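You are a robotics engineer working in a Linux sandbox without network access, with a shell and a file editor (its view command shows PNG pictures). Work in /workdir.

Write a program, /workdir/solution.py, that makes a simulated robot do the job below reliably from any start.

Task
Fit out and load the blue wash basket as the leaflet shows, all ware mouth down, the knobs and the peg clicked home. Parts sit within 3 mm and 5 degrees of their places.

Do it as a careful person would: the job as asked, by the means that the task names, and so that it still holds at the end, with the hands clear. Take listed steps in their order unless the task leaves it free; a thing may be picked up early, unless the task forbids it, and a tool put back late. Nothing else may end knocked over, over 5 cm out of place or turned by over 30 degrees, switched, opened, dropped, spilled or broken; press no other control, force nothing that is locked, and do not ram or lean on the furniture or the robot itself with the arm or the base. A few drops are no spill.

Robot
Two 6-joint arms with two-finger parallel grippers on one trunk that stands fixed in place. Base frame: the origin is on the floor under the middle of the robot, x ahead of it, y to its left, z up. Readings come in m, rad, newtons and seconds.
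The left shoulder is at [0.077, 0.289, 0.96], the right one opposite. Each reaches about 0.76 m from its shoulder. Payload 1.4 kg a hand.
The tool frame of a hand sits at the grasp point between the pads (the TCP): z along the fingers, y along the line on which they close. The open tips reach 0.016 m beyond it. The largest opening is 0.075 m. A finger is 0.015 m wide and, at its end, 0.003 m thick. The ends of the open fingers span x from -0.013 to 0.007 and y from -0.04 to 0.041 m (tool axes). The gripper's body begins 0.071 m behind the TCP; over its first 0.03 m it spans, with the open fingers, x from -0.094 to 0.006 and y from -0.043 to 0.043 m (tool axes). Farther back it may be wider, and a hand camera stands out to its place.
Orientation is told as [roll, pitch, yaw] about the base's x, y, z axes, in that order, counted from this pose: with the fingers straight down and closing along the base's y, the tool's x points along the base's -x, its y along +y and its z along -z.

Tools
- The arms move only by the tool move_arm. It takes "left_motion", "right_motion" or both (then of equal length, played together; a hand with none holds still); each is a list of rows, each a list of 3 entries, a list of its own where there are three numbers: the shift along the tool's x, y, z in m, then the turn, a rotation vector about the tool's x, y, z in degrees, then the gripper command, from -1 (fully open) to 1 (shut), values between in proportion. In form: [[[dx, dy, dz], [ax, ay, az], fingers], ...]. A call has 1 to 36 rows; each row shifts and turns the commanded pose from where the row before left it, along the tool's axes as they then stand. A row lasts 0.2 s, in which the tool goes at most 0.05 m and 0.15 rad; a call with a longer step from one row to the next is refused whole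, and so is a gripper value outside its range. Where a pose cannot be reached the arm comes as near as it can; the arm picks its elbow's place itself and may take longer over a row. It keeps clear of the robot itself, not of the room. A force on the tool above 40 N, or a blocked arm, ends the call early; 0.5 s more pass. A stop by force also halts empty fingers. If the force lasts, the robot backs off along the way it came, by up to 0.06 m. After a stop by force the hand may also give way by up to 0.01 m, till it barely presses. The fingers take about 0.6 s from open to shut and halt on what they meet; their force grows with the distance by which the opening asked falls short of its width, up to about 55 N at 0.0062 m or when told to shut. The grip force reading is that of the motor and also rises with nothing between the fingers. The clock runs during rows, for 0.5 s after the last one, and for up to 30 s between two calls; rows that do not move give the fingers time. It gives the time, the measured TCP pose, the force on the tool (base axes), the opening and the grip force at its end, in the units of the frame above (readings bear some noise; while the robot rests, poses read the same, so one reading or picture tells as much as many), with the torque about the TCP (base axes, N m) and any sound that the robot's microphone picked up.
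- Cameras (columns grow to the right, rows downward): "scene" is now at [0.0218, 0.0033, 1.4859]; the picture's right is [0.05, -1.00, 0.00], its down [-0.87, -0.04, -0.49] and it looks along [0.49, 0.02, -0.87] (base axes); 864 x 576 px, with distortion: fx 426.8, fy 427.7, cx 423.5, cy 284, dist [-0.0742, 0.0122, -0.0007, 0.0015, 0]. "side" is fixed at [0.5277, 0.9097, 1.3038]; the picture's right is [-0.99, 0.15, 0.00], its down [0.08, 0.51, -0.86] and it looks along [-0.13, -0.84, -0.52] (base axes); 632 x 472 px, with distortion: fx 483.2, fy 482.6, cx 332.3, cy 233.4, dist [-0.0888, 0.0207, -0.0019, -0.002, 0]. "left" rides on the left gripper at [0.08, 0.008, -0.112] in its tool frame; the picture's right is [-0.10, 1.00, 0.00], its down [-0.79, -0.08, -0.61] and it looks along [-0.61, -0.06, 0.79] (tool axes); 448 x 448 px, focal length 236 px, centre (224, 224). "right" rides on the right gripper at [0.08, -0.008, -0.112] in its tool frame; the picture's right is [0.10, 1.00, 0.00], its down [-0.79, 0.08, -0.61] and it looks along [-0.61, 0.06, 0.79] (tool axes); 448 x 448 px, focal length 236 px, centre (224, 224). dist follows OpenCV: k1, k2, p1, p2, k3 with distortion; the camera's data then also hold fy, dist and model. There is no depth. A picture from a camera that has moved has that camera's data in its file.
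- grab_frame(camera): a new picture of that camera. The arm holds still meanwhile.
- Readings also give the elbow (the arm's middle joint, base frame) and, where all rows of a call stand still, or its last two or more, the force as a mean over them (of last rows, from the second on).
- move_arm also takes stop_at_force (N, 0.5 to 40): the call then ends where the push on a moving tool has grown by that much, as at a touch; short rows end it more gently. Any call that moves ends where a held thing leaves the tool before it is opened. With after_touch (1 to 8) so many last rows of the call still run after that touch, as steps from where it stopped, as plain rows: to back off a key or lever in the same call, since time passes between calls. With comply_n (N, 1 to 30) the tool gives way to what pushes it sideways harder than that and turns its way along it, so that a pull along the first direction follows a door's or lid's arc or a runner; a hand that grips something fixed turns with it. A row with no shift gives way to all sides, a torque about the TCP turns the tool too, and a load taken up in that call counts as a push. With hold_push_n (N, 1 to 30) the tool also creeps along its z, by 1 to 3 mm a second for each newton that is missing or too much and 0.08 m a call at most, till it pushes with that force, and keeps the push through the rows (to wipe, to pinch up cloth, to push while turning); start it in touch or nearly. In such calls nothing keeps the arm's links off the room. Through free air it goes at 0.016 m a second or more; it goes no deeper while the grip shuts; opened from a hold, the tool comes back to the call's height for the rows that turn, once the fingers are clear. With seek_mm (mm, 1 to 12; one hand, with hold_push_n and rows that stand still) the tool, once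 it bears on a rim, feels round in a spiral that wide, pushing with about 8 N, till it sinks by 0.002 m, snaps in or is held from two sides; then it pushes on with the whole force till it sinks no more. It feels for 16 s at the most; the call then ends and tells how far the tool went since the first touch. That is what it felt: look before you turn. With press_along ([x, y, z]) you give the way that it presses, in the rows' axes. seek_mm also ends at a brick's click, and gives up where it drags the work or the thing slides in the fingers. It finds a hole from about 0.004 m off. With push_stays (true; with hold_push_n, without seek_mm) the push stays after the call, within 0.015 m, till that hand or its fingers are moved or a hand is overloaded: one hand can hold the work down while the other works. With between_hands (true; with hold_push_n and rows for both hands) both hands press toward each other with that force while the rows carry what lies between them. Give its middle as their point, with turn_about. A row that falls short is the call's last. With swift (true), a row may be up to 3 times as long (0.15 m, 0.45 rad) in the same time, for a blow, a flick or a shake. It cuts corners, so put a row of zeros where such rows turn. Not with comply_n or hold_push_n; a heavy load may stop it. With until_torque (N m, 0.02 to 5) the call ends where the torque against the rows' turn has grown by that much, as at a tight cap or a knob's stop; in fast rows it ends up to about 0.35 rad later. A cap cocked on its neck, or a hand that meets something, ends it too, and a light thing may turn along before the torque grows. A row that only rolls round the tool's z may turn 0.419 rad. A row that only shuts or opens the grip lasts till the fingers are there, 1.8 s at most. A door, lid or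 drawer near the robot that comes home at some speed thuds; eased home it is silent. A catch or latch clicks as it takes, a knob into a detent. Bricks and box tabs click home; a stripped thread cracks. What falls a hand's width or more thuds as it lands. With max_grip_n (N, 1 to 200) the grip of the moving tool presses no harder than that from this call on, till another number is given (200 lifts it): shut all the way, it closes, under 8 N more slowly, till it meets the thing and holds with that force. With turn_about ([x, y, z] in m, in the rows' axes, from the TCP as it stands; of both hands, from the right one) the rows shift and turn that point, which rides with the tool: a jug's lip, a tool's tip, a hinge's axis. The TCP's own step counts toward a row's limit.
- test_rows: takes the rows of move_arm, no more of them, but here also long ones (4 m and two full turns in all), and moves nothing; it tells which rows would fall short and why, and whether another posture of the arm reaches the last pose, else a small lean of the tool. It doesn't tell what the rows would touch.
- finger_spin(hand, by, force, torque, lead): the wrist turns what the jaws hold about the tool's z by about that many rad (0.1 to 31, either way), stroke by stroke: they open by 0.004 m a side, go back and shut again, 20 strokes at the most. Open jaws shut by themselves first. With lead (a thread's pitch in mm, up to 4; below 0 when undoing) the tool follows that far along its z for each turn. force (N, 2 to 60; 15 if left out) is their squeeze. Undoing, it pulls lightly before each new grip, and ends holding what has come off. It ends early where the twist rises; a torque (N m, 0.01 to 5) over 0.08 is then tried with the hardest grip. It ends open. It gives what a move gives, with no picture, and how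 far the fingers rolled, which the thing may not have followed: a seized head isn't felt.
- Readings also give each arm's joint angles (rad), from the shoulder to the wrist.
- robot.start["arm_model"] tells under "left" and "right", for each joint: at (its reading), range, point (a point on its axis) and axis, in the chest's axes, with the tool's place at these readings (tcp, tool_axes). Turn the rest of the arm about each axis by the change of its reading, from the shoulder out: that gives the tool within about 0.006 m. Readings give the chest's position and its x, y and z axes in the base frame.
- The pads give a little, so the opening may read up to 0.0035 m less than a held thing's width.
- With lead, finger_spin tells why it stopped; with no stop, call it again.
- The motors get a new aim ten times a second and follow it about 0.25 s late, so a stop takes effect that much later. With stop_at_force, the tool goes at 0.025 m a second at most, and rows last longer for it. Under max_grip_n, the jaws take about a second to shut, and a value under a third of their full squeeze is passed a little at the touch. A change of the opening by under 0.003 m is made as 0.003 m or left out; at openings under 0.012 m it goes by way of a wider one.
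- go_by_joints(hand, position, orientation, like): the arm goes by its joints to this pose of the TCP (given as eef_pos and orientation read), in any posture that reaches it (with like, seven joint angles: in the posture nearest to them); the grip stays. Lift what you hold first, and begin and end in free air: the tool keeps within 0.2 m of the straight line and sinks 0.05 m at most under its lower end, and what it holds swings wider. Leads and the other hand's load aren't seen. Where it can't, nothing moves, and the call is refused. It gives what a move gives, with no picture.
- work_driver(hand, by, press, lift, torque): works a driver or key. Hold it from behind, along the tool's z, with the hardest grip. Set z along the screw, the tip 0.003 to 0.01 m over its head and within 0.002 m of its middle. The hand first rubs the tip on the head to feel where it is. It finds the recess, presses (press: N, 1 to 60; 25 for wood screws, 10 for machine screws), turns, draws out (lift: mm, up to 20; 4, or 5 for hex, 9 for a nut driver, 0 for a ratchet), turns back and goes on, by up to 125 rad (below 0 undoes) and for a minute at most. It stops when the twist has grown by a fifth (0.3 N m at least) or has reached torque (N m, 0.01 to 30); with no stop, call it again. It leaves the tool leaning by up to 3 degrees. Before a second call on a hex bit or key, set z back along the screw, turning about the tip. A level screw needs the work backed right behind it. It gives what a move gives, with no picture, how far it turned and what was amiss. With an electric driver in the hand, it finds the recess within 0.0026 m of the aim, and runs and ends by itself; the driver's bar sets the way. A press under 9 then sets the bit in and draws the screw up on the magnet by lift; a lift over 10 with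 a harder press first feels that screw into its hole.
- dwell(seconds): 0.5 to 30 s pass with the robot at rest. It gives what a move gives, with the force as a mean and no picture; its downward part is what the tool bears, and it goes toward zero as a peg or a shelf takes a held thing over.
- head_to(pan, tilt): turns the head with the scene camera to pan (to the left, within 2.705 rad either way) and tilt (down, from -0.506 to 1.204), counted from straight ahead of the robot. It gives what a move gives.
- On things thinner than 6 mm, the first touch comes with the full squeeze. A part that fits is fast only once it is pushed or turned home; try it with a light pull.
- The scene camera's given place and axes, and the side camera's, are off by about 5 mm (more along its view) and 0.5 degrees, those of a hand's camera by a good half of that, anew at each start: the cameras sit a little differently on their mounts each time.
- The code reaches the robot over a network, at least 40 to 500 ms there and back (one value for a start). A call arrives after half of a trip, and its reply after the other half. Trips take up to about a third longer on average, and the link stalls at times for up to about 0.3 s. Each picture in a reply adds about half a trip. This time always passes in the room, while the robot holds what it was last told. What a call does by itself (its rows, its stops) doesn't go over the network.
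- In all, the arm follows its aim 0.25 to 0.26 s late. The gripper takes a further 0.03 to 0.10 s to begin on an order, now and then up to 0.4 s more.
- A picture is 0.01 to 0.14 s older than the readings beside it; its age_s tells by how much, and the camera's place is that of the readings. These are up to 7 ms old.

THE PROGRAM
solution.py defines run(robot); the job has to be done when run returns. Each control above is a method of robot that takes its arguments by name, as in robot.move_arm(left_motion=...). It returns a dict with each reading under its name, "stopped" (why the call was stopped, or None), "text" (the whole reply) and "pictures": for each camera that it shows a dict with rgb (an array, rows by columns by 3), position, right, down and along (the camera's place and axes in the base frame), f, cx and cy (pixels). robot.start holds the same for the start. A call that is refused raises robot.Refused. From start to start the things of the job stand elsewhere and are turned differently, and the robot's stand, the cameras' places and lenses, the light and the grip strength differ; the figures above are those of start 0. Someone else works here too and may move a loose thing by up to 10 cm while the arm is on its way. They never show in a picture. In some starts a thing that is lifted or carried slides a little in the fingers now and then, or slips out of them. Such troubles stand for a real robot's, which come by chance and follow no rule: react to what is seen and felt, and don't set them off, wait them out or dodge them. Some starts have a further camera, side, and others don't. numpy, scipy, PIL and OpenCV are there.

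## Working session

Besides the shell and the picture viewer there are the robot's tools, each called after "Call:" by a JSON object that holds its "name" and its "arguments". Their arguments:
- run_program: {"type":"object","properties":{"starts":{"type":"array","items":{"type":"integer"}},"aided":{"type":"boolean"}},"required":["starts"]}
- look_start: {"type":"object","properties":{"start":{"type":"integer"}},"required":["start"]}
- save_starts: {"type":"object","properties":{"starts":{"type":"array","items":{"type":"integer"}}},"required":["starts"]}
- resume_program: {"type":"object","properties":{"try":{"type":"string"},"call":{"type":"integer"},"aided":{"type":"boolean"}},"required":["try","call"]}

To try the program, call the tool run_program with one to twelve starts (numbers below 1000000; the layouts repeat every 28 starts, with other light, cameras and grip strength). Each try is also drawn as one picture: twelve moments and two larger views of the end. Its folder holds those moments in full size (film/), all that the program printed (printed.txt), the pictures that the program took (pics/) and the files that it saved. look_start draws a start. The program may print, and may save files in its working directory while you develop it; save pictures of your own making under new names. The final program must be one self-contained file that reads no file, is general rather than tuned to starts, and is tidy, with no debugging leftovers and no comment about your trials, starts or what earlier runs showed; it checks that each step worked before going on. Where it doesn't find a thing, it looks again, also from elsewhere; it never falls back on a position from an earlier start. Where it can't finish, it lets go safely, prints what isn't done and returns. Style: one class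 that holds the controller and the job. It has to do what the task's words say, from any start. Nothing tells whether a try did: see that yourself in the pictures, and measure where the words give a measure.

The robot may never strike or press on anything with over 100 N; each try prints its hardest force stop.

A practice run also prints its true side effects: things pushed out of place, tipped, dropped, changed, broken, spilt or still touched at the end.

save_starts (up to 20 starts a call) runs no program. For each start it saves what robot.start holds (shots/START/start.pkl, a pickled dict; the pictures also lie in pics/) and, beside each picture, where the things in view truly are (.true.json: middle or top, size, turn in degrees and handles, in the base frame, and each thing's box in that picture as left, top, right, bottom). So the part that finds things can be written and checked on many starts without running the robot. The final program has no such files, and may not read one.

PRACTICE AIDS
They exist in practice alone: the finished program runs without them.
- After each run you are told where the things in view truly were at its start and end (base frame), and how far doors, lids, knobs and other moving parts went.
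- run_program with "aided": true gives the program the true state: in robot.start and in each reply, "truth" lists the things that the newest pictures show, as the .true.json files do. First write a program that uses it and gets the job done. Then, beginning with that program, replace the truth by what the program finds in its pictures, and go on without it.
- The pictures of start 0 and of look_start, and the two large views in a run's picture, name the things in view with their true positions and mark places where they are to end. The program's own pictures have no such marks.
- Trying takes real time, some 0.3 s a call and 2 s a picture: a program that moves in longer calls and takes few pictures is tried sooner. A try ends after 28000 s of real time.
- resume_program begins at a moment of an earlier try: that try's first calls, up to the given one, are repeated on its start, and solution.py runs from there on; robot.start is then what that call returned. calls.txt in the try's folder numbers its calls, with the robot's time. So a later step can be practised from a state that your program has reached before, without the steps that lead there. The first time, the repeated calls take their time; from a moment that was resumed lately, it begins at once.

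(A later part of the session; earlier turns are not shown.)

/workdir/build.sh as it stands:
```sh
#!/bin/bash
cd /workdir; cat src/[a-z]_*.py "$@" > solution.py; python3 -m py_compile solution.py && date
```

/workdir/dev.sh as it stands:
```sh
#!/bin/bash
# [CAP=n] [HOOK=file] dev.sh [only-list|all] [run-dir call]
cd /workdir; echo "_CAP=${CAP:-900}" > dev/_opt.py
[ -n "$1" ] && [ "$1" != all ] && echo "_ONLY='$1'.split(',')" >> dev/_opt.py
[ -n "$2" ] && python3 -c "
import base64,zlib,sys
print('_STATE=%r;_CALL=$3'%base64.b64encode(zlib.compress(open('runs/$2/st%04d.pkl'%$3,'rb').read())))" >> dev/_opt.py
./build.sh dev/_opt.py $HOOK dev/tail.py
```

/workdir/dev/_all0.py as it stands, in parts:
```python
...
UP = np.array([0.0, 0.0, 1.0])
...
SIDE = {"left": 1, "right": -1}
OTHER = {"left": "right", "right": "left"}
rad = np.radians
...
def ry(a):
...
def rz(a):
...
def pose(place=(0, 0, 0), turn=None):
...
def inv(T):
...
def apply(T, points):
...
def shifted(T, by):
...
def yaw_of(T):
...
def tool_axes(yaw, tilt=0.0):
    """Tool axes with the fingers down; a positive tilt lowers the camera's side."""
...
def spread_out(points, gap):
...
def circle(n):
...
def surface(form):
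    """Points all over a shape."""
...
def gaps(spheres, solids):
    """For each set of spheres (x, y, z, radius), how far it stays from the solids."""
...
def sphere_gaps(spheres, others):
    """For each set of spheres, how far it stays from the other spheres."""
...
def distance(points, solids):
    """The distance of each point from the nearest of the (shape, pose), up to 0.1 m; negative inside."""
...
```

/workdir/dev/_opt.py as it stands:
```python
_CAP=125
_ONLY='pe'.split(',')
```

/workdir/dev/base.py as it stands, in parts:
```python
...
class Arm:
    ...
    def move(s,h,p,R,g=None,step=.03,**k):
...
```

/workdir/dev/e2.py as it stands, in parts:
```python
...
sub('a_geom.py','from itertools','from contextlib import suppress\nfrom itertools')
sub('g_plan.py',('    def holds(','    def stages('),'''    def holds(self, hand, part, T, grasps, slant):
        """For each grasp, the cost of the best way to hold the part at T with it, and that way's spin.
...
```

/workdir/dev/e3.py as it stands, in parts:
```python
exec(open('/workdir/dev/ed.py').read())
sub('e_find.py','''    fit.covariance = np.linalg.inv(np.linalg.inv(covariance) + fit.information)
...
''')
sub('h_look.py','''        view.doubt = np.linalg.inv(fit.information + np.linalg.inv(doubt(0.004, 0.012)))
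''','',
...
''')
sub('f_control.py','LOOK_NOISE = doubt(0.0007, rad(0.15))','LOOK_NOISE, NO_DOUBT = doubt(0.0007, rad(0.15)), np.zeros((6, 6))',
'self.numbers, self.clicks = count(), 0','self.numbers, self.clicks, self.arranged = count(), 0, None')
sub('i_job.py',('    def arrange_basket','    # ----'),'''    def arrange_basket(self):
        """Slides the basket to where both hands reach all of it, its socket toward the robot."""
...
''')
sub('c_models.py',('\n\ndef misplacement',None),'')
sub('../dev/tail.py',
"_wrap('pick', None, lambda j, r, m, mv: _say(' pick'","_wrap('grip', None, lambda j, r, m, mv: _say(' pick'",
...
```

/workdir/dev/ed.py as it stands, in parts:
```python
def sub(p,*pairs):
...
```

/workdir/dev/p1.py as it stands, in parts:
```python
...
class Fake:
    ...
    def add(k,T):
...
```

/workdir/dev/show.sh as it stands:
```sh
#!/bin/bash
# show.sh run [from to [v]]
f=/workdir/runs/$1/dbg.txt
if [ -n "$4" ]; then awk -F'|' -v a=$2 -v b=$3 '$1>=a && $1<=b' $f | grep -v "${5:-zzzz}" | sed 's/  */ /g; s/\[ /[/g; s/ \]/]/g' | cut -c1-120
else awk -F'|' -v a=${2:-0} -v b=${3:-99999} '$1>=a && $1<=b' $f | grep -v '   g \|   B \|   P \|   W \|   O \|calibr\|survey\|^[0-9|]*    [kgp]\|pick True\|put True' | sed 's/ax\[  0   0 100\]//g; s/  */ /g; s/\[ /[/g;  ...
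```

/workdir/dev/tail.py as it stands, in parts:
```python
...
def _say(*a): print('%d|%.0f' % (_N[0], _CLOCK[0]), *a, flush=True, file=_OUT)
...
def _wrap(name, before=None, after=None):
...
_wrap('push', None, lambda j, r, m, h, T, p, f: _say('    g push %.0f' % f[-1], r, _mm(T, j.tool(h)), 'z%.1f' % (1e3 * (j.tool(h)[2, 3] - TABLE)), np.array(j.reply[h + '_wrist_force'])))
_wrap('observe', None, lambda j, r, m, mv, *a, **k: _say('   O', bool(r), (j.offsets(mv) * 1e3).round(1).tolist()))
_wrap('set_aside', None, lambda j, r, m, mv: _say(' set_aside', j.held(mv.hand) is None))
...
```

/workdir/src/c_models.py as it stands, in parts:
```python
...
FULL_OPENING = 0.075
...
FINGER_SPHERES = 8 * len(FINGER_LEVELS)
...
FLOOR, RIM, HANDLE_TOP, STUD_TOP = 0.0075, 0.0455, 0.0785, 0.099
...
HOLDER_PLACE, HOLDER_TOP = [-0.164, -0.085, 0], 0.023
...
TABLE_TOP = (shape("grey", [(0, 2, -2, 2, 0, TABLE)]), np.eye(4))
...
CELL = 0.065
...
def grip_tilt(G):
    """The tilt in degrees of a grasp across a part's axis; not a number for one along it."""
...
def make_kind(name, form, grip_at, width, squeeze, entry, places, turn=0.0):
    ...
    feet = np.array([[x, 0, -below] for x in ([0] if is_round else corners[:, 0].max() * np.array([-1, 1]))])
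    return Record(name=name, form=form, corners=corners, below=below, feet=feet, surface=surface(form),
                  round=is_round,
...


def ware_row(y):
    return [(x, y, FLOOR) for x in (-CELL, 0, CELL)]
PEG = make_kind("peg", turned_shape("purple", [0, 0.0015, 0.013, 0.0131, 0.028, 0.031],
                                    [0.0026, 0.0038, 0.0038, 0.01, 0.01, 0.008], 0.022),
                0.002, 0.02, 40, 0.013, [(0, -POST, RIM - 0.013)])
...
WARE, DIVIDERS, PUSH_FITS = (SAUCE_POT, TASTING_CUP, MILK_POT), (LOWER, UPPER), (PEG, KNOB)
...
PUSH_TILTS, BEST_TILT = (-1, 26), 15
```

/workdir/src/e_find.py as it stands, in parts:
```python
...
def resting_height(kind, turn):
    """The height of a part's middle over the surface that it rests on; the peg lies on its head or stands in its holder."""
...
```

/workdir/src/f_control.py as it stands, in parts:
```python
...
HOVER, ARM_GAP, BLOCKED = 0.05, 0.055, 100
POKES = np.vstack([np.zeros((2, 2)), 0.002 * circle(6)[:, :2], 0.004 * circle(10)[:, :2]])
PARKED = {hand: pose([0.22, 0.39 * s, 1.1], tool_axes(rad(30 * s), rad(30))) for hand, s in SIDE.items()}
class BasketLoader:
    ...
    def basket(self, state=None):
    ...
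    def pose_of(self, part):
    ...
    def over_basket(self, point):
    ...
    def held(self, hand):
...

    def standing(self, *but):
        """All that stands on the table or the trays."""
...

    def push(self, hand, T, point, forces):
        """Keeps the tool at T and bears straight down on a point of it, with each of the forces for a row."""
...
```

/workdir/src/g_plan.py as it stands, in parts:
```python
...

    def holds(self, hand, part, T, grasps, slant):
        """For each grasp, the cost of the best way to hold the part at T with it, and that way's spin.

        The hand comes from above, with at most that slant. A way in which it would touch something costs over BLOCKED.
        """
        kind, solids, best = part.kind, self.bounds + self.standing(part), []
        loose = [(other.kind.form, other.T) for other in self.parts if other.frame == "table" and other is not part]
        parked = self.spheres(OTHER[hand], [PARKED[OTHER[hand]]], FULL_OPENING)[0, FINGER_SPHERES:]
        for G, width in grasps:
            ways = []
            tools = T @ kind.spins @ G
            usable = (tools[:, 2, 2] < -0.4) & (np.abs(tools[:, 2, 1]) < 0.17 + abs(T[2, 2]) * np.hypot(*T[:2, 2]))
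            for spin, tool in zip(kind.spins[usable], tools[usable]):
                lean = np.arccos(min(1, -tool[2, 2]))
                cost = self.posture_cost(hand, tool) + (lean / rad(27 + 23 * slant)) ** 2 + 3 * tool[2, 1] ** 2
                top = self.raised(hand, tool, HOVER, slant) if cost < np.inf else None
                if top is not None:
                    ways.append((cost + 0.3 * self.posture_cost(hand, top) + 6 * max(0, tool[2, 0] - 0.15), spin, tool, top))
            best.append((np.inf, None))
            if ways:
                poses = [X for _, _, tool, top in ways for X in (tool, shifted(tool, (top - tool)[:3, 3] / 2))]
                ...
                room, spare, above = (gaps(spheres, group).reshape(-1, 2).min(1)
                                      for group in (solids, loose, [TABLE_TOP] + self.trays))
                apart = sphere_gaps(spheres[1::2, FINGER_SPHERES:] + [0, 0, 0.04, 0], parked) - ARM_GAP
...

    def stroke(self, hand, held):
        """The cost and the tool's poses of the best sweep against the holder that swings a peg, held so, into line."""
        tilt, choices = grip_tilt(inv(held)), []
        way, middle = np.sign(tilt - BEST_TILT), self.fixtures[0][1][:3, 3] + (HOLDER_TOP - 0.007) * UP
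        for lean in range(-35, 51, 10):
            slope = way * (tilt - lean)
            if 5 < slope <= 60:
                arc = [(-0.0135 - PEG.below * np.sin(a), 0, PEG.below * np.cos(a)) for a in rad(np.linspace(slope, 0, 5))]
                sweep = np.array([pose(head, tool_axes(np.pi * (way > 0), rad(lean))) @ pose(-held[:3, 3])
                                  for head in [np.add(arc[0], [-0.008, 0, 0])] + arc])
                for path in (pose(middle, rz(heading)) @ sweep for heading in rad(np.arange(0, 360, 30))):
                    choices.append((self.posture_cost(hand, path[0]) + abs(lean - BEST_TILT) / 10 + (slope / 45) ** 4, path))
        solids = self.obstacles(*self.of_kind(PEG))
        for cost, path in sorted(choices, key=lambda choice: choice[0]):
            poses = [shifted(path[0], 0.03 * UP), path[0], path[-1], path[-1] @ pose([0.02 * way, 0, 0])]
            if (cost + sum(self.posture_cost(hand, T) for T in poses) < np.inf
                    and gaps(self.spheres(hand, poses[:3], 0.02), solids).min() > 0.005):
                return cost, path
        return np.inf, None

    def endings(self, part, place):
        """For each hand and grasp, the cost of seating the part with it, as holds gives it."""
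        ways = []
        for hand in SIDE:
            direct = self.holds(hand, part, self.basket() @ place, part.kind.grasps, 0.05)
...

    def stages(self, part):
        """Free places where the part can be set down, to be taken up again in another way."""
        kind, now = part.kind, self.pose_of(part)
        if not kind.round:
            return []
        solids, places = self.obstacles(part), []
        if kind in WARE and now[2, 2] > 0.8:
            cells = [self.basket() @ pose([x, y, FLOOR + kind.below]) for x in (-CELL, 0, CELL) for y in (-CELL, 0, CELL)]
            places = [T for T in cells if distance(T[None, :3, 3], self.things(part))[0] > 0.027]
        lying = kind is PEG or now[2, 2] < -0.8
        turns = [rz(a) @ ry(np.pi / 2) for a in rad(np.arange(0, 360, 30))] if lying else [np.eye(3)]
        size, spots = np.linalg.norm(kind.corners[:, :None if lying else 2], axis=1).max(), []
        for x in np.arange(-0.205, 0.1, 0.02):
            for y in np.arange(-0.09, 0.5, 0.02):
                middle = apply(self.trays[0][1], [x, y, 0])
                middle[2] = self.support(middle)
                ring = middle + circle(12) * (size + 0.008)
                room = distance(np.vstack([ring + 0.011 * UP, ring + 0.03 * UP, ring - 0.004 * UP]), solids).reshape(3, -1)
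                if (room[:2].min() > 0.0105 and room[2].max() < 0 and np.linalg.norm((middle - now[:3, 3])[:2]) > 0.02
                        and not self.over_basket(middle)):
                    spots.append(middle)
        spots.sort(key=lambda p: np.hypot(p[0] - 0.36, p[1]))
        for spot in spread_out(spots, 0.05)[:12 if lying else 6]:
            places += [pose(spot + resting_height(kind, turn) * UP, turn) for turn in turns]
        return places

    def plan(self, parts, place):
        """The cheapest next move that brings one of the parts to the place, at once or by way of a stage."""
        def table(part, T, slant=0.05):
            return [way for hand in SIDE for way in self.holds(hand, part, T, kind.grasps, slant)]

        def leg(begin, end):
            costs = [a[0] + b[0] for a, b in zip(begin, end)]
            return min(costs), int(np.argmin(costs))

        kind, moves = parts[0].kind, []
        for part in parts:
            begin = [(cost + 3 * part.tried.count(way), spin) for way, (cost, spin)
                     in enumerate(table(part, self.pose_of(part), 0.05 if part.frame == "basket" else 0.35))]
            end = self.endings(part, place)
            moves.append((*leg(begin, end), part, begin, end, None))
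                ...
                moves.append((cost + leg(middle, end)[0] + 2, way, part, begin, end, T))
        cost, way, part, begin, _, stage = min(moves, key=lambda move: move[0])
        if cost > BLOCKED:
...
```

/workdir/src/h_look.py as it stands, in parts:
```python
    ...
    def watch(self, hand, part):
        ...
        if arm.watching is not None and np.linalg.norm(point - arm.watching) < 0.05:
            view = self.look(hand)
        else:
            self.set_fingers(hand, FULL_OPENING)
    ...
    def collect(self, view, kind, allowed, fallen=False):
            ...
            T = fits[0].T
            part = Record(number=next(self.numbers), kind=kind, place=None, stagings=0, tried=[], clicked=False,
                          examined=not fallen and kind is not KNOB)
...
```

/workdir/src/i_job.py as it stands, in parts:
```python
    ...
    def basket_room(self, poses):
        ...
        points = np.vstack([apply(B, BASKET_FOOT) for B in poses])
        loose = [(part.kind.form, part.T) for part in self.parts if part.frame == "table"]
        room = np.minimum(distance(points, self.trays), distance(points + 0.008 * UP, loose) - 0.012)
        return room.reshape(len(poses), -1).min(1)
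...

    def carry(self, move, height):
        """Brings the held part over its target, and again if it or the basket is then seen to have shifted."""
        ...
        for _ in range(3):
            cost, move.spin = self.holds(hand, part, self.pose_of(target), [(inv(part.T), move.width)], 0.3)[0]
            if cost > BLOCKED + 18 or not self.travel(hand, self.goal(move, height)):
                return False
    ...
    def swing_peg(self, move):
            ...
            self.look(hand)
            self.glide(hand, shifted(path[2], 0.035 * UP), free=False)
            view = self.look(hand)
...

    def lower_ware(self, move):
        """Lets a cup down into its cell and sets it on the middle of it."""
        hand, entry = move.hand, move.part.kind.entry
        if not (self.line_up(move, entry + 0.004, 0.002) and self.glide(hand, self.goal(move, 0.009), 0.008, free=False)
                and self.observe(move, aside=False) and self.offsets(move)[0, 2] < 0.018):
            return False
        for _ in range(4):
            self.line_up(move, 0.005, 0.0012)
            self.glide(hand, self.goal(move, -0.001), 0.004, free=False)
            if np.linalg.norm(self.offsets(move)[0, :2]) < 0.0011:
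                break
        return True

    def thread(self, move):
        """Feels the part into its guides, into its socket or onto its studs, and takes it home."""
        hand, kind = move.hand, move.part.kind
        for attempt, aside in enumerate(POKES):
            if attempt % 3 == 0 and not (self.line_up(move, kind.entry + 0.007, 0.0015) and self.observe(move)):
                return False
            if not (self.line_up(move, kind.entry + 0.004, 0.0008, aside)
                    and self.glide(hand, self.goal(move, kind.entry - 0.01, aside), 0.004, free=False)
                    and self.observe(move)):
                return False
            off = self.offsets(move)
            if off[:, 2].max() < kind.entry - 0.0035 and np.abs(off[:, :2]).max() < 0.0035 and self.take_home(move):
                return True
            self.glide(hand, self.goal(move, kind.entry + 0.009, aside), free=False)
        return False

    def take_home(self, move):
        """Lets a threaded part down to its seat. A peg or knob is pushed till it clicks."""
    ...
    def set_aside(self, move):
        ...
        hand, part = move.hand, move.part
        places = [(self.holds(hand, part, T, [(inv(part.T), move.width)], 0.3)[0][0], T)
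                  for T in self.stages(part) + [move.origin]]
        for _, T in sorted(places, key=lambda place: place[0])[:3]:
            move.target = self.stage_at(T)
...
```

Call:
{"name": "resume_program", "arguments": {"try": "019_start105", "call": 100}}

```text
start 105: the program ran to its end; ended at 292 s after 42 calls; force stops 0; side effects: wb peg is still touched; picture: runs/022_start105/film.png
truly, at the start (base frame, m): wash basket middle [0.517, 0.035, 0.789], turned 177.0 degrees; lower divider middle [0.407, 0.381, 0.767], turned -93.0 degrees; upper divider middle [0.475, 0.377, 0.767], turned -93.0 degrees; lower divider middle [0.441, 0.379, 0.767], turned -93.0 degrees; upper divider middle [0.509, 0.375, 0.767], turned -93.0 degrees; sauce pot middle [0.568, -0.26, 0.779], turned -90.0 degrees; sauce pot middle [0.485, -0.177, 0.779], turned -90.0 degrees; sauce pot middle [0.651, -0.343, 0.779], turned -90.0 degrees; tasting cup middle [0.485, -0.343, 0.781], turned -90.0 degrees; tasting cup middle [0.651, -0.177, 0.781], turned -90.0 degrees; tasting cup middle [0.485, -0.26, 0.781], turned -90.0 degrees; milk pot middle [0.568, -0.343, 0.779], turned -90.0 degrees; milk pot middle [0.568, -0.177, 0.779], turned -90.0 degrees; milk pot middle [0.651, -0.26, 0.779], turned -90.0 degrees; hold-down grid middle [0.68, 0.424, 0.761], turned -165.0 degrees; lock knob middle [0.364, -0.177, 0.754], turned -12.0 degrees
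truly, at the end (base frame, m): wash basket middle [0.431, 0.002, 0.789], turned -91.0 degrees; lower divider middle [0.407, 0.381, 0.767], turned -93.0 degrees; upper divider middle [0.475, 0.377, 0.767], turned -93.0 degrees; lower divider middle [0.441, 0.379, 0.767], turned -93.0 degrees; upper divider middle [0.509, 0.375, 0.767], turned -93.0 degrees; sauce pot middle [0.568, -0.26, 0.779], turned -90.0 degrees; sauce pot middle [0.485, -0.177, 0.779], turned -90.0 degrees; sauce pot middle [0.65, -0.343, 0.779], turned -90.0 degrees; tasting cup middle [0.484, -0.343, 0.781], turned -90.0 degrees; tasting cup middle [0.651, -0.177, 0.781], turned -90.0 degrees; tasting cup middle [0.489, -0.266, 0.781], turned -89.0 degrees; milk pot middle [0.567, -0.343, 0.779], turned -90.0 degrees; milk pot middle [0.568, -0.177, 0.779], turned -90.0 degrees; milk pot middle [0.651, -0.26, 0.779], turned -90.0 degrees; hold-down grid middle [0.68, 0.424, 0.761], turned -165.0 degrees; lock knob middle [0.364, -0.177, 0.754], turned -12.0 degrees
```

```bash
cd /workdir; cat runs/022_start105/rep.txt
```

```text
dq/dz(deg per -10mm) [ 0.    0.88  1.18 -2.06  0.    0.  ]
top  [ 0.09  0.73  0.98 -0.62 -0.03 -0.15] [-3.1 -2.5 -9.3]
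 down [ 0.19 -0.64 -0.06  0.1  -0.02 -0.05] [-0.4  1.7  4.6]
  step [ 0.12 -0.78 -0.11  0.14 -0.05 -0.06] [0.2 1.7 5.8]
  step [ 0.09 -0.71 -0.22  0.33 -0.02 -0.04] [0.3 1.3 5.7]
  step [ 0.05 -0.87 -0.27  0.54 -0.03 -0.08] [0.3 0.9 6.8]
top  [-0.01  0.8   0.71 -0.29  0.01 -0.07] [-2.5 -3.  -8.7]
 down [ 0.01 -0.63 -0.5   0.38 -0.05 -0.07] [1.5 1.9 6.5]
  step [ 0.05 -0.75 -0.31  0.29 -0.03 -0.02] [0.9 1.7 6.4]
  step [ 0.03 -0.74 -0.38  0.53 -0.04 -0.1 ] [0.7 1.2 6.5]
  step [-0.01 -0.96 -0.25  0.46 -0.05 -0.08] [0.8 1.  7.4]
top  [ 0.06  0.75  0.72 -0.24 -0.   -0.12] [-3.  -2.8 -8.5]
 down [-0.07 -0.71 -0.45  0.58 -0.05 -0.14] [1.3 0.8 6.6]
  step [-0.04 -0.84 -0.41  0.66 -0.04 -0.11] [0.9 0.7 7.2]
  step [ 0.02 -0.87 -0.22  0.48 -0.02 -0.05] [0.4 0.7 6.6]
  step [-0.07 -0.98 -0.27  0.49 -0.04 -0.03] [1.2 0.7 7.6]
top  [-0.05  0.8   0.53 -0.1  -0.   -0.12] [-2.1 -3.  -8. ]
 down [ 0.06 -0.61 -0.12  0.39  0.06 -0.05] [-0.1  0.2  4.4]
  step [ 0.12 -0.84 -0.22  0.44 -0.01 -0.01] [-0.1  1.2  6.4]
  step [ 0.03 -0.92  0.06  0.24 -0.    0.01] [0.  0.3 5.8]
  step [-0.03 -0.79 -0.19  0.5  -0.06 -0.08] [0.4 0.3 5.9]
dither1 [ 0.07 -0.04  0.51 -0.09  0.05 -0.01] [-2.  -1.7 -2.2]
dither1 [-0.13  0.2  -0.31  0.31 -0.02 -0.02] [ 0.8 -0.4 -0.1]
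dither1 [-0.06  0.    0.21 -0.14 -0.08 -0.13] [-0.2 -0.6 -0.9]
dither1 [ 0.17  0.05  0.15  0.14  0.09 -0.11] [-1.7 -0.5 -1.2]
dither1 [-0.13  0.19 -0.15  0.16  0.08  0.14] [ 0.7 -0.8 -0.7]
dither2 [ 0.16 -0.22  0.44 -0.05 -0.05  0.25] [-2.5 -0.7 -0.6]
dither2 [-0.22 -0.4   0.16  0.24 -0.17 -0.25] [ 0.2 -1.6  1.8]
dither2 [-0.24 -0.18  0.44 -0.08 -0.08 -0.06] [-0.1 -2.4 -0.8]
dither2 [-0.13 -0.22  0.17  0.12 -0.06 -0.08] [-0.1 -1.3  0.6]
dither2 [ 0.06 -0.18  0.52 -0.02  0.04  0.11] [-2.1 -1.8 -1.3]
```

```bash
cd /workdir; dev/show.sh 019_start105 30 64 v '   g ' | cut -c1-130; python3 dev/pv.py 019_start105 5 2.5 56:164,180,120,120 71:164,180,120,120 73:164,180,120,120 88:164,180,120,120 90:164,180,120,120
```

```text
31|79 B r True 0.61 0.59 n709 [10.8 -20.7 -1.][-4.5 3.4 1.]
33|83 B r True 0.61 0.59 n710 [0.8 -1.4 -1.2][-0.2 -0. -0.]
35|90 B r True 0.61 0.52 n712 [-0.6 0.8 -1.7][0.2 0. 0.1]
37|94 B r True 0.59 0.56 n718 [-0.6 0.3 -0.4][-0.1 0.2 0.2]
39|98 B r True 0.42 0.40 n431 [-0.4 -0.2 -1.3][-0.1 0.1 0.]
39|98 calibrate right True [-0.1 -0.1 0.7 4.8 1.3 -1.1] [25.5 -2. -1.2] [2.4 1.8 -4.9]
41|104 holder 94.010185 [1. -2. 0.]
45|114 examine peg True [418 -322 758] ax[87 49 -1] 
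45|114 PLAN peg [418 -322 758] ax[87 49 -1] right tilt 90 w20 cost 11 -> place [337 1 794] ax[0 0 100] t3
48|123 P r peg table True 0.92 n67 s-0.0 [1. 0.3 -0.6][-0.8 0.4 -0.1]
53|132 pick True open 20.0 F 33
55|134 P r peg right True 0.97 n52 s-0.1 [0.7 0. -0.7][-0. 1.1 0.]
60|145 S [-0.8 -0.8 0.2] [-0.6 -0.6 0.1] [0.1, 0.6, -1.3] 5.9
61|147 S [-3.3 0.4 -2.7] [-2.9 -0.3 -1.7] [2.0, 0.6, -0.3] 6.1
62|148 S [-2.7 0.4 -2.2] [-4.7 -0. -3.3] [1.7, 0.0, 0.1] 6.3
63|149 S [-2.5 0.9 -1.4] [-6.4 0.6 -4.3] [2.8, -0.1, 1.0] 6.2
64|151 S [-3.2 0.4 -2.9] [-8.7 0.9 -6.3] [1.7, 0.1, 0.0] 4.1
```

View /workdir/v/a.png

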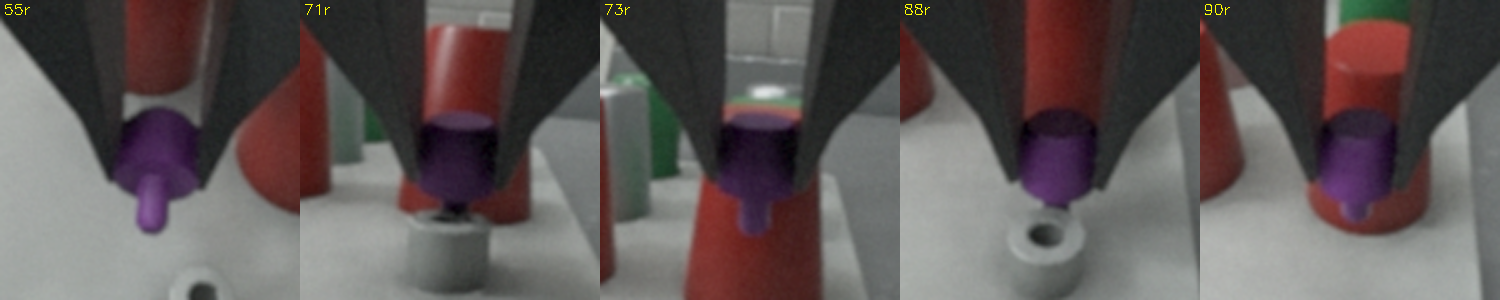

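```bash
cd /workdir; cat dev/gap.py | head -40; OMP_NUM_THREADS=1 python3 dev/gap.py 019_start105 | tail -20
```

```text
# gap.py RUN [from to]: least gap of the commanded paths from the ware and dividers at their true start places
exec(open('/workdir/dev/lib.py').read())
import json,io
run=sys.argv[1]; a,b=(int(sys.argv[2]),int(sys.argv[3])) if len(sys.argv)>2 else (0,9999)
L=pickle.load(open(f'runs/{run}/log.pkl','rb')); s=int(run.split('start')[1])%28
class U(pickle.Unpickler):
    def persistent_load(self,p): return STEPS[p[1]] if p[0]=='k' else STEPS[p[1]].places[p[2]]
j=BasketLoader.__new__(BasketLoader); vars(j).update(U(open(sorted(glob.glob(f'runs/{run}/st*.pkl'))[-1],'rb')).load())
th={}
for f in glob.glob(f'shots/{s}/pics/*.true.json'):
    for t in json.load(open(f))['things']: th[(t['name'],tuple(t['centre']))]=t
sol=[(k.form,T) for k in (*WARE,*DIVIDERS) for T in truths(list(th.values()),k.name)]
rd=lambda r,h: pose(r[h+'_eef_pos'],Rotation.from_euler('xyz',r[h+'_orientation']).as_matrix()@FINGERS_DOWN)
last=L[0][2]
for n,(name,kw,r) in enumerate(L):
    for h in SIDE:
        if name=='move_arm' and h+'_motion' in kw and a<=n<=b:
            T=rd(r,h); P=[T]
            for row in kw[h+'_motion'][::-1]:
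                T=T@inv(to_pose(np.r_[row[0],rad(row[1])])); P.append(T)
            P=[j.modelled_pose(h,q) for q in (inverse(h,T) for T in P[::-1]) if q is not None]
            j.arms[h].local=np.eye(4); S=j.spheres(h,P,r[h+'_grip_width']); g=np.array([(distance(S[...,:3].reshape(-1,3),[x]).reshape(S.shape[:2])-S[...,3]) for x in sol])
            i=np.unravel_index(g.argmin(),g.shape)
            if g.min()<.014: print(n,h,'gap %.0f'%(1e3*g.min()),'thing',(sol[i[0]][1][:2,3]*1e3).round(),'row %d/%d'%(i[1],len(P)),'sphere',(apply(inv(P[i[1]]),S[i[1],i[2],:3])*1e3).round())
50 right gap 10 thing [ 485. -343.] row 2/4 sphere [-40. -30. -27.]
51 right gap 5 thing [ 485. -260.] row 4/6 sphere [-64.  18. -53.]
52 right gap 5 thing [ 485. -260.] row 2/4 sphere [-64.  18. -53.]
53 right gap 4 thing [ 485. -260.] row 0/2 sphere [-64.  11. -53.]
54 right gap 1 thing [ 485. -260.] row 0/7 sphere [-82.   0. -83.]
57 right gap 12 thing [ 485. -343.] row 4/6 sphere [-13.  11.   6.]
58 right gap 11 thing [ 485. -343.] row 2/4 sphere [-13.  11.   6.]
59 right gap 11 thing [ 485. -343.] row 0/2 sphere [-13.  11.   6.]
60 right gap 10 thing [ 485. -343.] row 0/3 sphere [-13.  11.   6.]
61 right gap 12 thing [ 485. -343.] row 0/3 sphere [-13.  11.   6.]
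75 right gap 2 thing [ 485. -343.] row 4/6 sphere [-35.  11. -20.]
76 right gap 2 thing [ 485. -343.] row 0/2 sphere [-35.  11. -20.]
77 right gap 1 thing [ 485. -343.] row 0/3 sphere [-43.  11. -30.]
78 right gap 5 thing [ 485. -343.] row 0/3 sphere [-35.  11. -20.]
79 right gap 10 thing [ 485. -343.] row 1/3 sphere [-35.  11. -20.]
80 right gap 6 thing [ 485. -343.] row 0/3 sphere [-32.  11. -17.]
81 right gap 10 thing [ 485. -343.] row 0/3 sphere [-32.  11. -17.]
82 right gap 11 thing [ 485. -343.] row 0/3 sphere [-32.  11. -17.]
83 right gap 10 thing [ 485. -343.] row 0/3 sphere [-35.  11. -20.]
84 right gap 13 thing [ 485. -343.] row 0/3 sphere [-32.  11. -17.]
```

```bash
cd /workdir; cp -r src dev/src_c6; cat dev/ed.py; cat > /tmp/e1.py <<'E'
exec(open('/workdir/dev/ed.py').read())
sub('c_models.py', ('    return Record(name=name, form=form', 'def ware_row'), '''    spins = np.array([pose(turn=rz(rad(a))) for a in range(0, 360, 10 if is_round else 180)])
    leans = [ry(share * np.arctan2(corners[:, 0].max(), below)) for share in (-0.56, -0.3, 0, 0.3, 0.56)]
    leaning = np.array([spin @ pose((-(corners @ lean[2]).min() - below) * UP, lean) for lean in leans for spin in spins])
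    return Record(name=name, form=form, corners=corners, below=below, feet=feet, surface=surface(form), round=is_round,
                  grasps=grasps, spins=spins, leaning=leaning, leeway=0.011 if width < 0.025 else 0.014, squeeze=squeeze,
                  entry=entry, places=[pose([x, y, z + below], rz(turn)) for x, y, z in places])


''')
sub('f_control.py', '    def push(self', '''    def creep(self, hand, T, point):
        """Lets the tool down to T in small steps, steering a point of it back onto its plumb line after each.

        It stops early where it bears on something.
        """
        arm = self.arms[hand]
        for _ in range(16):
            off = apply(T, point) - apply(self.tool(hand), point)
            if off[2] > -0.0005 or self.reply[hand + "_wrist_force"][2] > 3.5:
                return True
            turn, pivot = rz(0.6 * yaw_of(T @ inv(self.tool(hand)))), apply(arm.command, point)
            down = 0.002 if np.linalg.norm(off[:2]) < 0.0009 else 0.001
            if not self.send(hand, [pose(pivot + [*0.7 * off[:2], -down], turn) @ shifted(arm.command, -pivot)] * 2):
                return False
        return True

    def push(self''')
sub('g_plan.py', 'def holds(self, hand, part, T, grasps, slant):', 'def holds(self, hand, part, T, grasps, slant, leaning=False):',
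 '''        The hand comes from above, with at most that slant. A way in which it would touch something costs over BLOCKED.
        """
        kind, solids, best = part.kind, self.bounds + self.standing(part), []
''', '''        The hand comes from above, with at most that slant. A way in which it would touch something costs over BLOCKED.
        With leaning, the part may lean as far as still lets it right itself when it is let go.
        """
        kind, solids, best = part.kind, self.bounds + self.standing(part), []
        spins = kind.leaning if leaning else kind.spins
''', 'tools = T @ kind.spins @ G', 'tools = T @ spins @ G', 'zip(kind.spins[usable], tools[usable])', 'zip(spins[usable], tools[usable])',
 '''                    ways.append((cost + 0.3 * self.posture_cost(hand, top) + 6 * max(0, tool[2, 0] - 0.15), spin, tool, top))
''', '''                    cost += 0.3 * self.posture_cost(hand, top) + 6 * max(0, tool[2, 0] - 0.15) + 18 * (1 - spin[2, 2])
                    ways.append((cost, spin, tool, top))
''',
 ('    def stroke(self', '    def endings'), '''    def stroke(self, hand, held):
        """The cost and the tool's poses of the best sweep against the holder that swings a peg, held so, into line."""
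        tilt, middle, choices = grip_tilt(inv(held)), self.fixtures[0][1][:3, 3] + (HOLDER_TOP - 0.007) * UP, []
        for lean in range(5, 51, 10):
            slope = tilt - lean
            if 3 < slope <= 60:
                arc = [(-0.0135 - PEG.below * np.sin(a), 0, PEG.below * np.cos(a)) for a in rad(np.linspace(slope, 0, 5))]
                sweep = np.array([pose(head, tool_axes(np.pi, rad(lean))) @ pose(-held[:3, 3])
                                  for head in [np.add(arc[0], [-0.008, 0, 0])] + arc])
                for path in (pose(middle, rz(heading)) @ sweep for heading in rad(np.arange(0, 360, 15))):
                    choices.append((self.posture_cost(hand, path[0]) + abs(lean - BEST_TILT) / 10 + (slope / 45) ** 4, path))
        solids, best = self.obstacles(*self.of_kind(PEG)), (np.inf, None)
        for cost, path in sorted(choices, key=lambda choice: choice[0]):
            if cost >= best[0]:
                break
            poses = [shifted(path[0], 0.03 * UP), path[0], path[-1], path[-1] @ pose([0.02, 0, 0])]
            if sum(self.posture_cost(hand, T) for T in poses) < np.inf:
                spheres = self.spheres(hand, poses[:3], 0.02)
                cost += 5 * max(0, 1 - gaps(spheres, self.loose_things(*self.of_kind(PEG))).min() / 0.025) ** 2
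                if cost < best[0] and gaps(spheres, solids).min() > 0.005:
                    best = (cost, path)
        return best

''',
 '''        loose = [(other.kind.form, other.T) for other in self.parts if other.frame == "table" and other is not part]
''', '', 'for group in (solids, loose, [TABLE_TOP]', 'for group in (solids, self.loose_things(part), [TABLE_TOP]',
 ('    def stages(self', '        cost, way, part, begin, _, stage'), '''    def stages(self, part):
        """Free places where the part can be set down, to be taken up again in another way."""
        kind, now = part.kind, self.pose_of(part)
        lying = [rz(a) @ ry(np.pi / 2) for a in rad(np.arange(0, 360, 30))]
        if not kind.round:
            return []
        if kind is PEG:
            return [self.basket() @ pose([x, y, FLOOR + resting_height(kind, turn)], turn)
                    for x, y in ((0, 0), (0.03, -0.02), (0, 0.03)) for turn in lying]
        solids, places = self.obstacles(part), []
        if kind in WARE and now[2, 2] > 0.8:
            cells = [self.basket() @ pose([x, y, FLOOR + kind.below]) for x in (-CELL, 0, CELL) for y in (-CELL, 0, CELL)]
            places = [T for T in cells if distance(T[None, :3, 3], self.things(part))[0] > 0.027]
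        turns = lying if now[2, 2] < -0.8 else [np.eye(3)]
        size, spots = np.linalg.norm(kind.corners[:, :2 if now[2, 2] > 0.8 else 3], axis=1).max(), []
        for x in np.arange(-0.205, 0.1, 0.02):
            for y in np.arange(-0.09, 0.5, 0.02):
                middle = apply(self.trays[0][1], [x, y, 0])
                middle[2] = self.support(middle)
                ring = middle + circle(12) * (size + 0.008)
                room = distance(np.vstack([ring + 0.011 * UP, ring + 0.03 * UP, ring - 0.004 * UP]), solids).reshape(3, -1)
                if (room[:2].min() > 0.0105 and room[2].max() < 0 and np.linalg.norm((middle - now[:3, 3])[:2]) > 0.02
                        and not self.over_basket(middle)):
                    spots.append(middle)
        between, near = (spread_out(sorted(spots, key=lambda p: np.hypot(p[0] - 0.33, p[1] - y)), 0.05)[:5]
                         for y in (0, np.copysign(0.3, now[1, 3])))
        for spot in spread_out(between + near, 0.03):
            places += [pose(spot + resting_height(kind, turn) * UP, turn) for turn in turns]
        return places

    def may_lean(self, part, stage):
        """Tells whether a fallen part may be stood up at the stage by letting it go aslant."""
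        return part.fallen and stage[2, 2] > 0.9

    def plan(self, parts, place):
        """The cheapest next move that brings one of the parts to the place, at once or by way of a stage."""
        def table(part, T, slant=0.05, leaning=False, after=None):
            ways = enumerate(product(SIDE, kind.grasps))
            return [self.holds(hand, part, T, G, slant, leaning) if after is None or after[way][0] < BLOCKED
                    else (np.inf, None) for way, (hand, G) in ways]

        def leg(begin, end):
            costs = [a[0] + b[0] for a, b in zip(begin, end)]
            return min(costs), int(np.argmin(costs))

        kind, moves = parts[0].kind, []
        for part in parts:
            part.fallen = self.pose_of(part)[2, 2] < 0.8
            begin = [(cost + 3 * part.tried.count(way), spin) for way, (cost, spin)
                     in enumerate(table(part, self.pose_of(part), 0.05 if part.frame == "basket" else 0.35))]
            end = self.endings(part, place)
            moves.append((*leg(begin, end), part, begin, end, None))
        if min(move[0] for move in moves) > (25 if kind is PEG else 7):
            _, _, part, begin, end, _ = min(moves, key=lambda move: min(way[0] for way in move[3]))
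            for T in self.stages(part) if part.stagings < 3 else []:
                cost, way = leg(begin, table(part, T, leaning=self.may_lean(part, T), after=begin))
                if cost < BLOCKED:
                    moves.append((cost + leg(table(part, T, after=end), end)[0] + 2, way, part, begin, end, T))
''')
s=open('/workdir/src/g_plan.py').read()
a=s.index('    def holds('); b=s.index('    def stroke(')
s=s[:a]+'''    def holds(self, hand, part, T, way, slant, leaning=False):
        """The cost of the best way to hold the part at T with a (grasp, width), and that way's spin.

        The hand comes from above, with at most that slant. A way in which it would touch something costs over BLOCKED.
        With leaning, the part may lean as far as still lets it right itself when it is let go.
        """
        kind, (G, width), ways = part.kind, way, []
        spins = kind.leaning if leaning else kind.spins
        tools = T @ spins @ G
        usable = (tools[:, 2, 2] < -0.4) & (np.abs(tools[:, 2, 1]) < 0.17 + abs(T[2, 2]) * np.hypot(*T[:2, 2]))
        for spin, tool in zip(spins[usable], tools[usable]):
            lean = np.arccos(min(1, -tool[2, 2]))
            cost = self.posture_cost(hand, tool) + (lean / rad(27 + 23 * slant)) ** 2 + 3 * tool[2, 1] ** 2
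            top = self.raised(hand, tool, HOVER, slant) if cost < np.inf else None
            if top is not None:
                cost += 0.3 * self.posture_cost(hand, top) + 6 * max(0, tool[2, 0] - 0.15) + 18 * (1 - spin[2, 2])
                ways.append((cost, spin, tool, top))
        if not ways:
            return np.inf, None
        solids = self.bounds + self.standing(part)
        parked = self.spheres(OTHER[hand], [PARKED[OTHER[hand]]], FULL_OPENING)[0, FINGER_SPHERES:]
        poses = [X for _, _, tool, top in ways for X in (tool, shifted(tool, (top - tool)[:3, 3] / 2))]
        spheres = self.spheres(hand, poses, width + kind.leeway)
        room, spare, above = (gaps(spheres, group).reshape(-1, 2).min(1)
                              for group in (solids, self.loose_things(part), [TABLE_TOP] + self.trays))
        apart = sphere_gaps(spheres[1::2, FINGER_SPHERES:] + [0, 0, 0.04, 0], parked) - ARM_GAP
        body = gaps(spheres[::2, FINGER_SPHERES:], [TABLE_TOP, (kind.form, T)] + self.trays + solids)
        room = np.min([room, spare - 0.003, body - 0.003, apart], axis=0)
        costs = ([way[0] for way in ways] + 5 * np.maximum(0, 1 - room / 0.012) ** 2
                 + 4 * np.maximum(0, 0.5 - above / 0.004) + BLOCKED * ((room < 0) | (above < -0.006)))
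        return costs.min(), ways[costs.argmin()][1]

'''+s[b:]
a=s.index('        ways = []\n        for hand in SIDE:\n            direct'); b=s.index('    def stages(')
s=s[:a]+'''        ways = []
        for hand, (G, width) in product(SIDE, part.kind.grasps):
            if part.kind not in PUSH_FITS or PUSH_TILTS[0] < grip_tilt(G) < PUSH_TILTS[1]:
                ways.append(self.holds(hand, part, self.basket() @ place, (G, width), 0.05))
            elif part.kind is PEG:
                ways.append((max(self.stroke(hand, pose(turn=ry(slip)) @ inv(G))[0] for slip in (-0.08, 0.08)) + 2, None))
            else:
                ways.append((np.inf, None))
        return ways

'''+s[b:]
open('/workdir/src/g_plan.py','w').write(s)
sub('f_control.py', '    def standing(self', '''    def loose_things(self, *but):
        return [(part.kind.form, part.T) for part in self.parts if part.frame == "table" and part not in but]

    def standing(self''')
sub('h_look.py', 'clicked=False,', 'clicked=False, fallen=False,')
sub('i_job.py', '''        loose = [(part.kind.form, part.T) for part in self.parts if part.frame == "table"]
''', '', 'distance(points + 0.008 * UP, loose)', 'distance(points + 0.008 * UP, self.loose_things())',
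 '''            cost, move.spin = self.holds(hand, part, self.pose_of(target), [(inv(part.T), move.width)], 0.3)[0]
''', '''            cost, move.spin = self.way_to_hold(move, self.pose_of(target), target.place is None)
''', '    def carry(self', '''    def way_to_hold(self, move, T, staging):
        return self.holds(move.hand, move.part, T, (inv(move.part.T), move.width), 0.3,
                          staging and self.may_lean(move.part, T))

    def let_down(self, move, start, end, aside=(0, 0)):
        """Lowers the held part along its target's plumb line, with care from the height start to the height end."""
        return (self.glide(move.hand, self.goal(move, start, aside), 0.004, free=False)
                and self.creep(move.hand, self.goal(move, end, aside), apply(move.part.T, move.part.kind.feet).mean(0)))

    def carry(self''',
 '''        places = [(self.holds(hand, part, T, [(inv(part.T), move.width)], 0.3)[0][0], T)
                  for T in self.stages(part) + [move.origin]]
''', '''        places = [(self.way_to_hold(move, T, True)[0], T) for T in self.stages(part) + [move.origin]]
''',
 ('    def lower_ware', '    def take_home'), '''    def lower_ware(self, move):
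        """Lets a cup down into its cell and sets it on the middle of it."""
        hand, entry = move.hand, move.part.kind.entry
        if not (self.line_up(move, entry + 0.004, 0.002) and self.glide(hand, self.goal(move, 0.012), 0.008, free=False)
                and self.observe(move, aside=False) and self.offsets(move)[0, 2] < 0.021):
            return False
        for _ in range(3):
            self.let_down(move, min(0.007, self.offsets(move)[0, 2] - 0.002), -0.002)
            if np.linalg.norm(self.offsets(move)[0, :2]) < 0.0013:
                break
            self.glide(hand, self.goal(move, 0.013), free=False)
        return True

    def thread(self, move):
        """Feels the part into its guides, into its socket or onto its studs, and takes it home."""
        hand, kind = move.hand, move.part.kind
        for attempt, aside in enumerate(POKES):
            if not (self.line_up(move, kind.entry + 0.011, 0.002, aside) and (attempt % 3 or self.observe(move))
                    and self.let_down(move, kind.entry + 0.006, kind.entry - 0.006, aside) and self.observe(move)):
                return False
            off = self.offsets(move)
            if off[:, 2].max() < kind.entry - 0.003 and np.abs(off[:, :2]).max() < 0.0035 and self.take_home(move):
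                return True
            self.glide(hand, self.goal(move, kind.entry + 0.012, aside), free=False)
        return False

''', '''            self.look(hand)
            self.glide(hand, shifted(path[2]''', '''            self.glide(hand, shifted(path[2]''')
sub('../dev/tail.py', "_wrap('observe'", "_wrap('creep', lambda j, *a: _N[0], lambda j, r, m, h, T, p: _say('   C', r, _N[0] - m, (apply(j.tool(h), p) - apply(T, p)) * 1e3, 'yaw %.1f' % np.degrees(yaw_of(j.tool(h) @ inv(T))), np.array(j.reply[h + '_wrist_force'])))\n_wrap('observe'")
E
python3 /tmp/e1.py; sed -i "s/'   g \\\\|   B/'   g \\\\|   C \\\\|   S \\\\|   R \\\\|   B/" dev/show.sh; cat dev/p1.py; ./build.sh; python3 -c "import solution"
```

```text
def sub(p,*pairs):
    p='/workdir/src/'+p; s=open(p).read()
    for a,b in zip(pairs[::2],pairs[1::2]):
        if isinstance(a,tuple):
            i=s.index(a[0]); k=s.index(a[1],i) if a[1] else len(s); s=s[:i]+b+s[k:]
        else:
            assert a in s,(p,a); s=s.replace(a,b)
    open(p,'w').write(s)
from lib import *
import json
class Fake:
    start=pickle.load(open('shots/0/start.pkl','rb'))
NAME={'grid':'hold-down grid','knob':'lock knob'}
def world(s,rng):
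    th={}
    for f in glob.glob(f'shots/{s}/pics/*.true.json'):
        for t in json.load(open(f))['things']: th[(t['name'],tuple(t['centre']))]=t
    th=list(th.values()); j=BasketLoader(Fake); b=truths(th,'wash basket')[0]@pose([0,.01,0]); j.state[18:]=[*b[:2,3],yaw_of(b)]
    def add(k,T):
        p=Record(number=next(j.numbers),kind=k,covariance=doubt(.002,.01),place=None,examined=True,stagings=0,tried=[],clicked=False); j.set_pose(p,T); j.parts.append(p)
    for k in STEPS:
        for T in truths(th,NAME.get(k.name,k.name)): add(k,T)
    j.place_trays(); W=j.trays[0][1]
    for k,n in ((PEG,1),(KNOB,1)):
        while 1:
            p=apply(W,[rng.uniform(-.225,-.13),rng.uniform(-.11,.06),0]); p[2]=j.support(p)+.01
            if distance(p[None]+[0,0,.005],j.things()+j.fixtures)[0]>.021 and distance(p[None],j.trays)[0]>.0095: break
        add(k,pose(p,rz(rng.uniform(0,6.28))@ry(np.pi/2) if k is PEG else None))
    return j
if __name__=='__main__':
  for s in map(int,sys.argv[1:]):
    t=time.time(); j=world(s,np.random.default_rng(s)); goal=pose(j.basket_spot([-np.pi/2],np.array([.25,0,TABLE])),rz(-np.pi/2)); r=j.basket_route(goal)
    out=[s,goal[:2,3].round(3),'route %d room %.0f'%(len(r),1e3*j.basket_room(r).min())]; j.state[18:]=[*goal[:2,3],yaw_of(goal)]
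    for k in STEPS:
        out.append('|'+k.name[:2])
        for i in range(8):
            if not j.open_places(k): break
            m=j.plan([p for p in j.of_kind(k) if p.place is None],j.open_places(k)[0])
            if m is None: out.append('FAIL'); break
            tilt=np.degrees(np.arctan2(m.grip[2,0],-m.grip[2,2])); out.append('%s%d:%.0f%s'%(m.hand[0],-tilt,m.cost,'' if m.target.place is not None else '>'+m.target.frame[0]))
            j.set_pose(m.part,j.pose_of(m.target)); m.part.place=m.target.place; m.part.stagings+=m.target.place is None
    print(*out,'t%.0f'%(time.time()-t),flush=True)
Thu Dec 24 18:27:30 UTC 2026
```

```bash
cd /workdir; python3 - <<'E'
s=open('dev/p1.py').read()
s=s.replace("if k is PEG else None))","if k is PEG else rz(np.pi+rng.uniform(-.6,.6))@ry(np.pi/2) if s%3==0 else None))").replace("clicked=False)","clicked=False,fallen=False)")
open('dev/p1.py','w').write(s)
E
export OMP_NUM_THREADS=1; (python3 dev/p1.py 0 3 5 9 > /tmp/a.txt 2>&1 &) ; python3 dev/p1.py 2 6 12 21 2>&1 | tail; sleep 15; cat /tmp/a.txt | tail
```

```text
2 [0.441 0.135] route 23 room 7 |pe r90:7 |lo l0:1 l0:1 |up l0:3 l0:3 |sa l25:3 r36:4 r31:3 |ta r40:4 r31:2 r40:6 |mi r31:4 r25:3 r36:5 |gr l31:2 |kn l0:2 r18:3 t35
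6 [0.441 0.1  ] route 7 room 11 |pe r75:7 |lo l0:1 l0:1 |up l0:3 l0:3 |sa l25:3 r31:3 r31:3 |ta r36:3 r25:2 r40:6 |mi r25:3 r25:3 r36:5 |gr l31:2 |kn l0:2 l64:13>t r10:3 t42
12 [0.441 0.1  ] route 44 room 10 |pe r52:14 |lo l0:1 l0:1 |up l0:3 l0:3 |sa l25:3 r31:3 r31:3 |ta r36:3 r25:2 r40:6 |mi r25:3 r25:3 r36:5 |gr l40:4 |kn l10:3 FAIL t37
21 [ 0.441 -0.   ] route 30 room 10 |pe r75:7 |lo l10:1 l0:1 |up l0:3 l10:4 |sa r31:3 r18:2 r31:3 |ta r18:2 r10:1 r36:4 |mi r18:2 r18:2 r31:4 |gr l40:4 |kn r25:5 r-59:12>t r0:2 t42
0 [0.4   0.005] route 16 room 9 |pe r90:7 |lo l0:1 l0:1 |up l0:3 l0:3 |sa r25:3 r18:2 r31:3 |ta r0:2 r10:1 r31:4 |mi r10:2 r10:2 r31:4 |gr l18:1 |kn l10:3 r-52:11>t r0:2 t48
3 [0.496 0.018] route 24 room 12 |pe r75:10 |lo l25:3 l0:1 |up l10:4 l18:6 |sa r40:4 r31:3 r43:6 |ta r31:3 r18:2 r46:7 |mi r25:3 r31:4 r43:6 |gr l40:4 |kn l25:12 r-40:10>t r10:3 t48
5 [0.441 0.1  ] route 25 room 6 |pe r-75:19>b r75:10 |lo l0:1 l0:1 |up l0:3 l0:3 |sa l25:3 r31:3 r31:3 |ta r36:3 r25:2 r40:6 |mi r25:3 r25:3 r36:5 |gr l25:2 |kn l10:3 r10:3 t40
```

```bash
cd /workdir; CAP=1100 ./dev.sh all
```

```text
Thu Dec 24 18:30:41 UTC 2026
```

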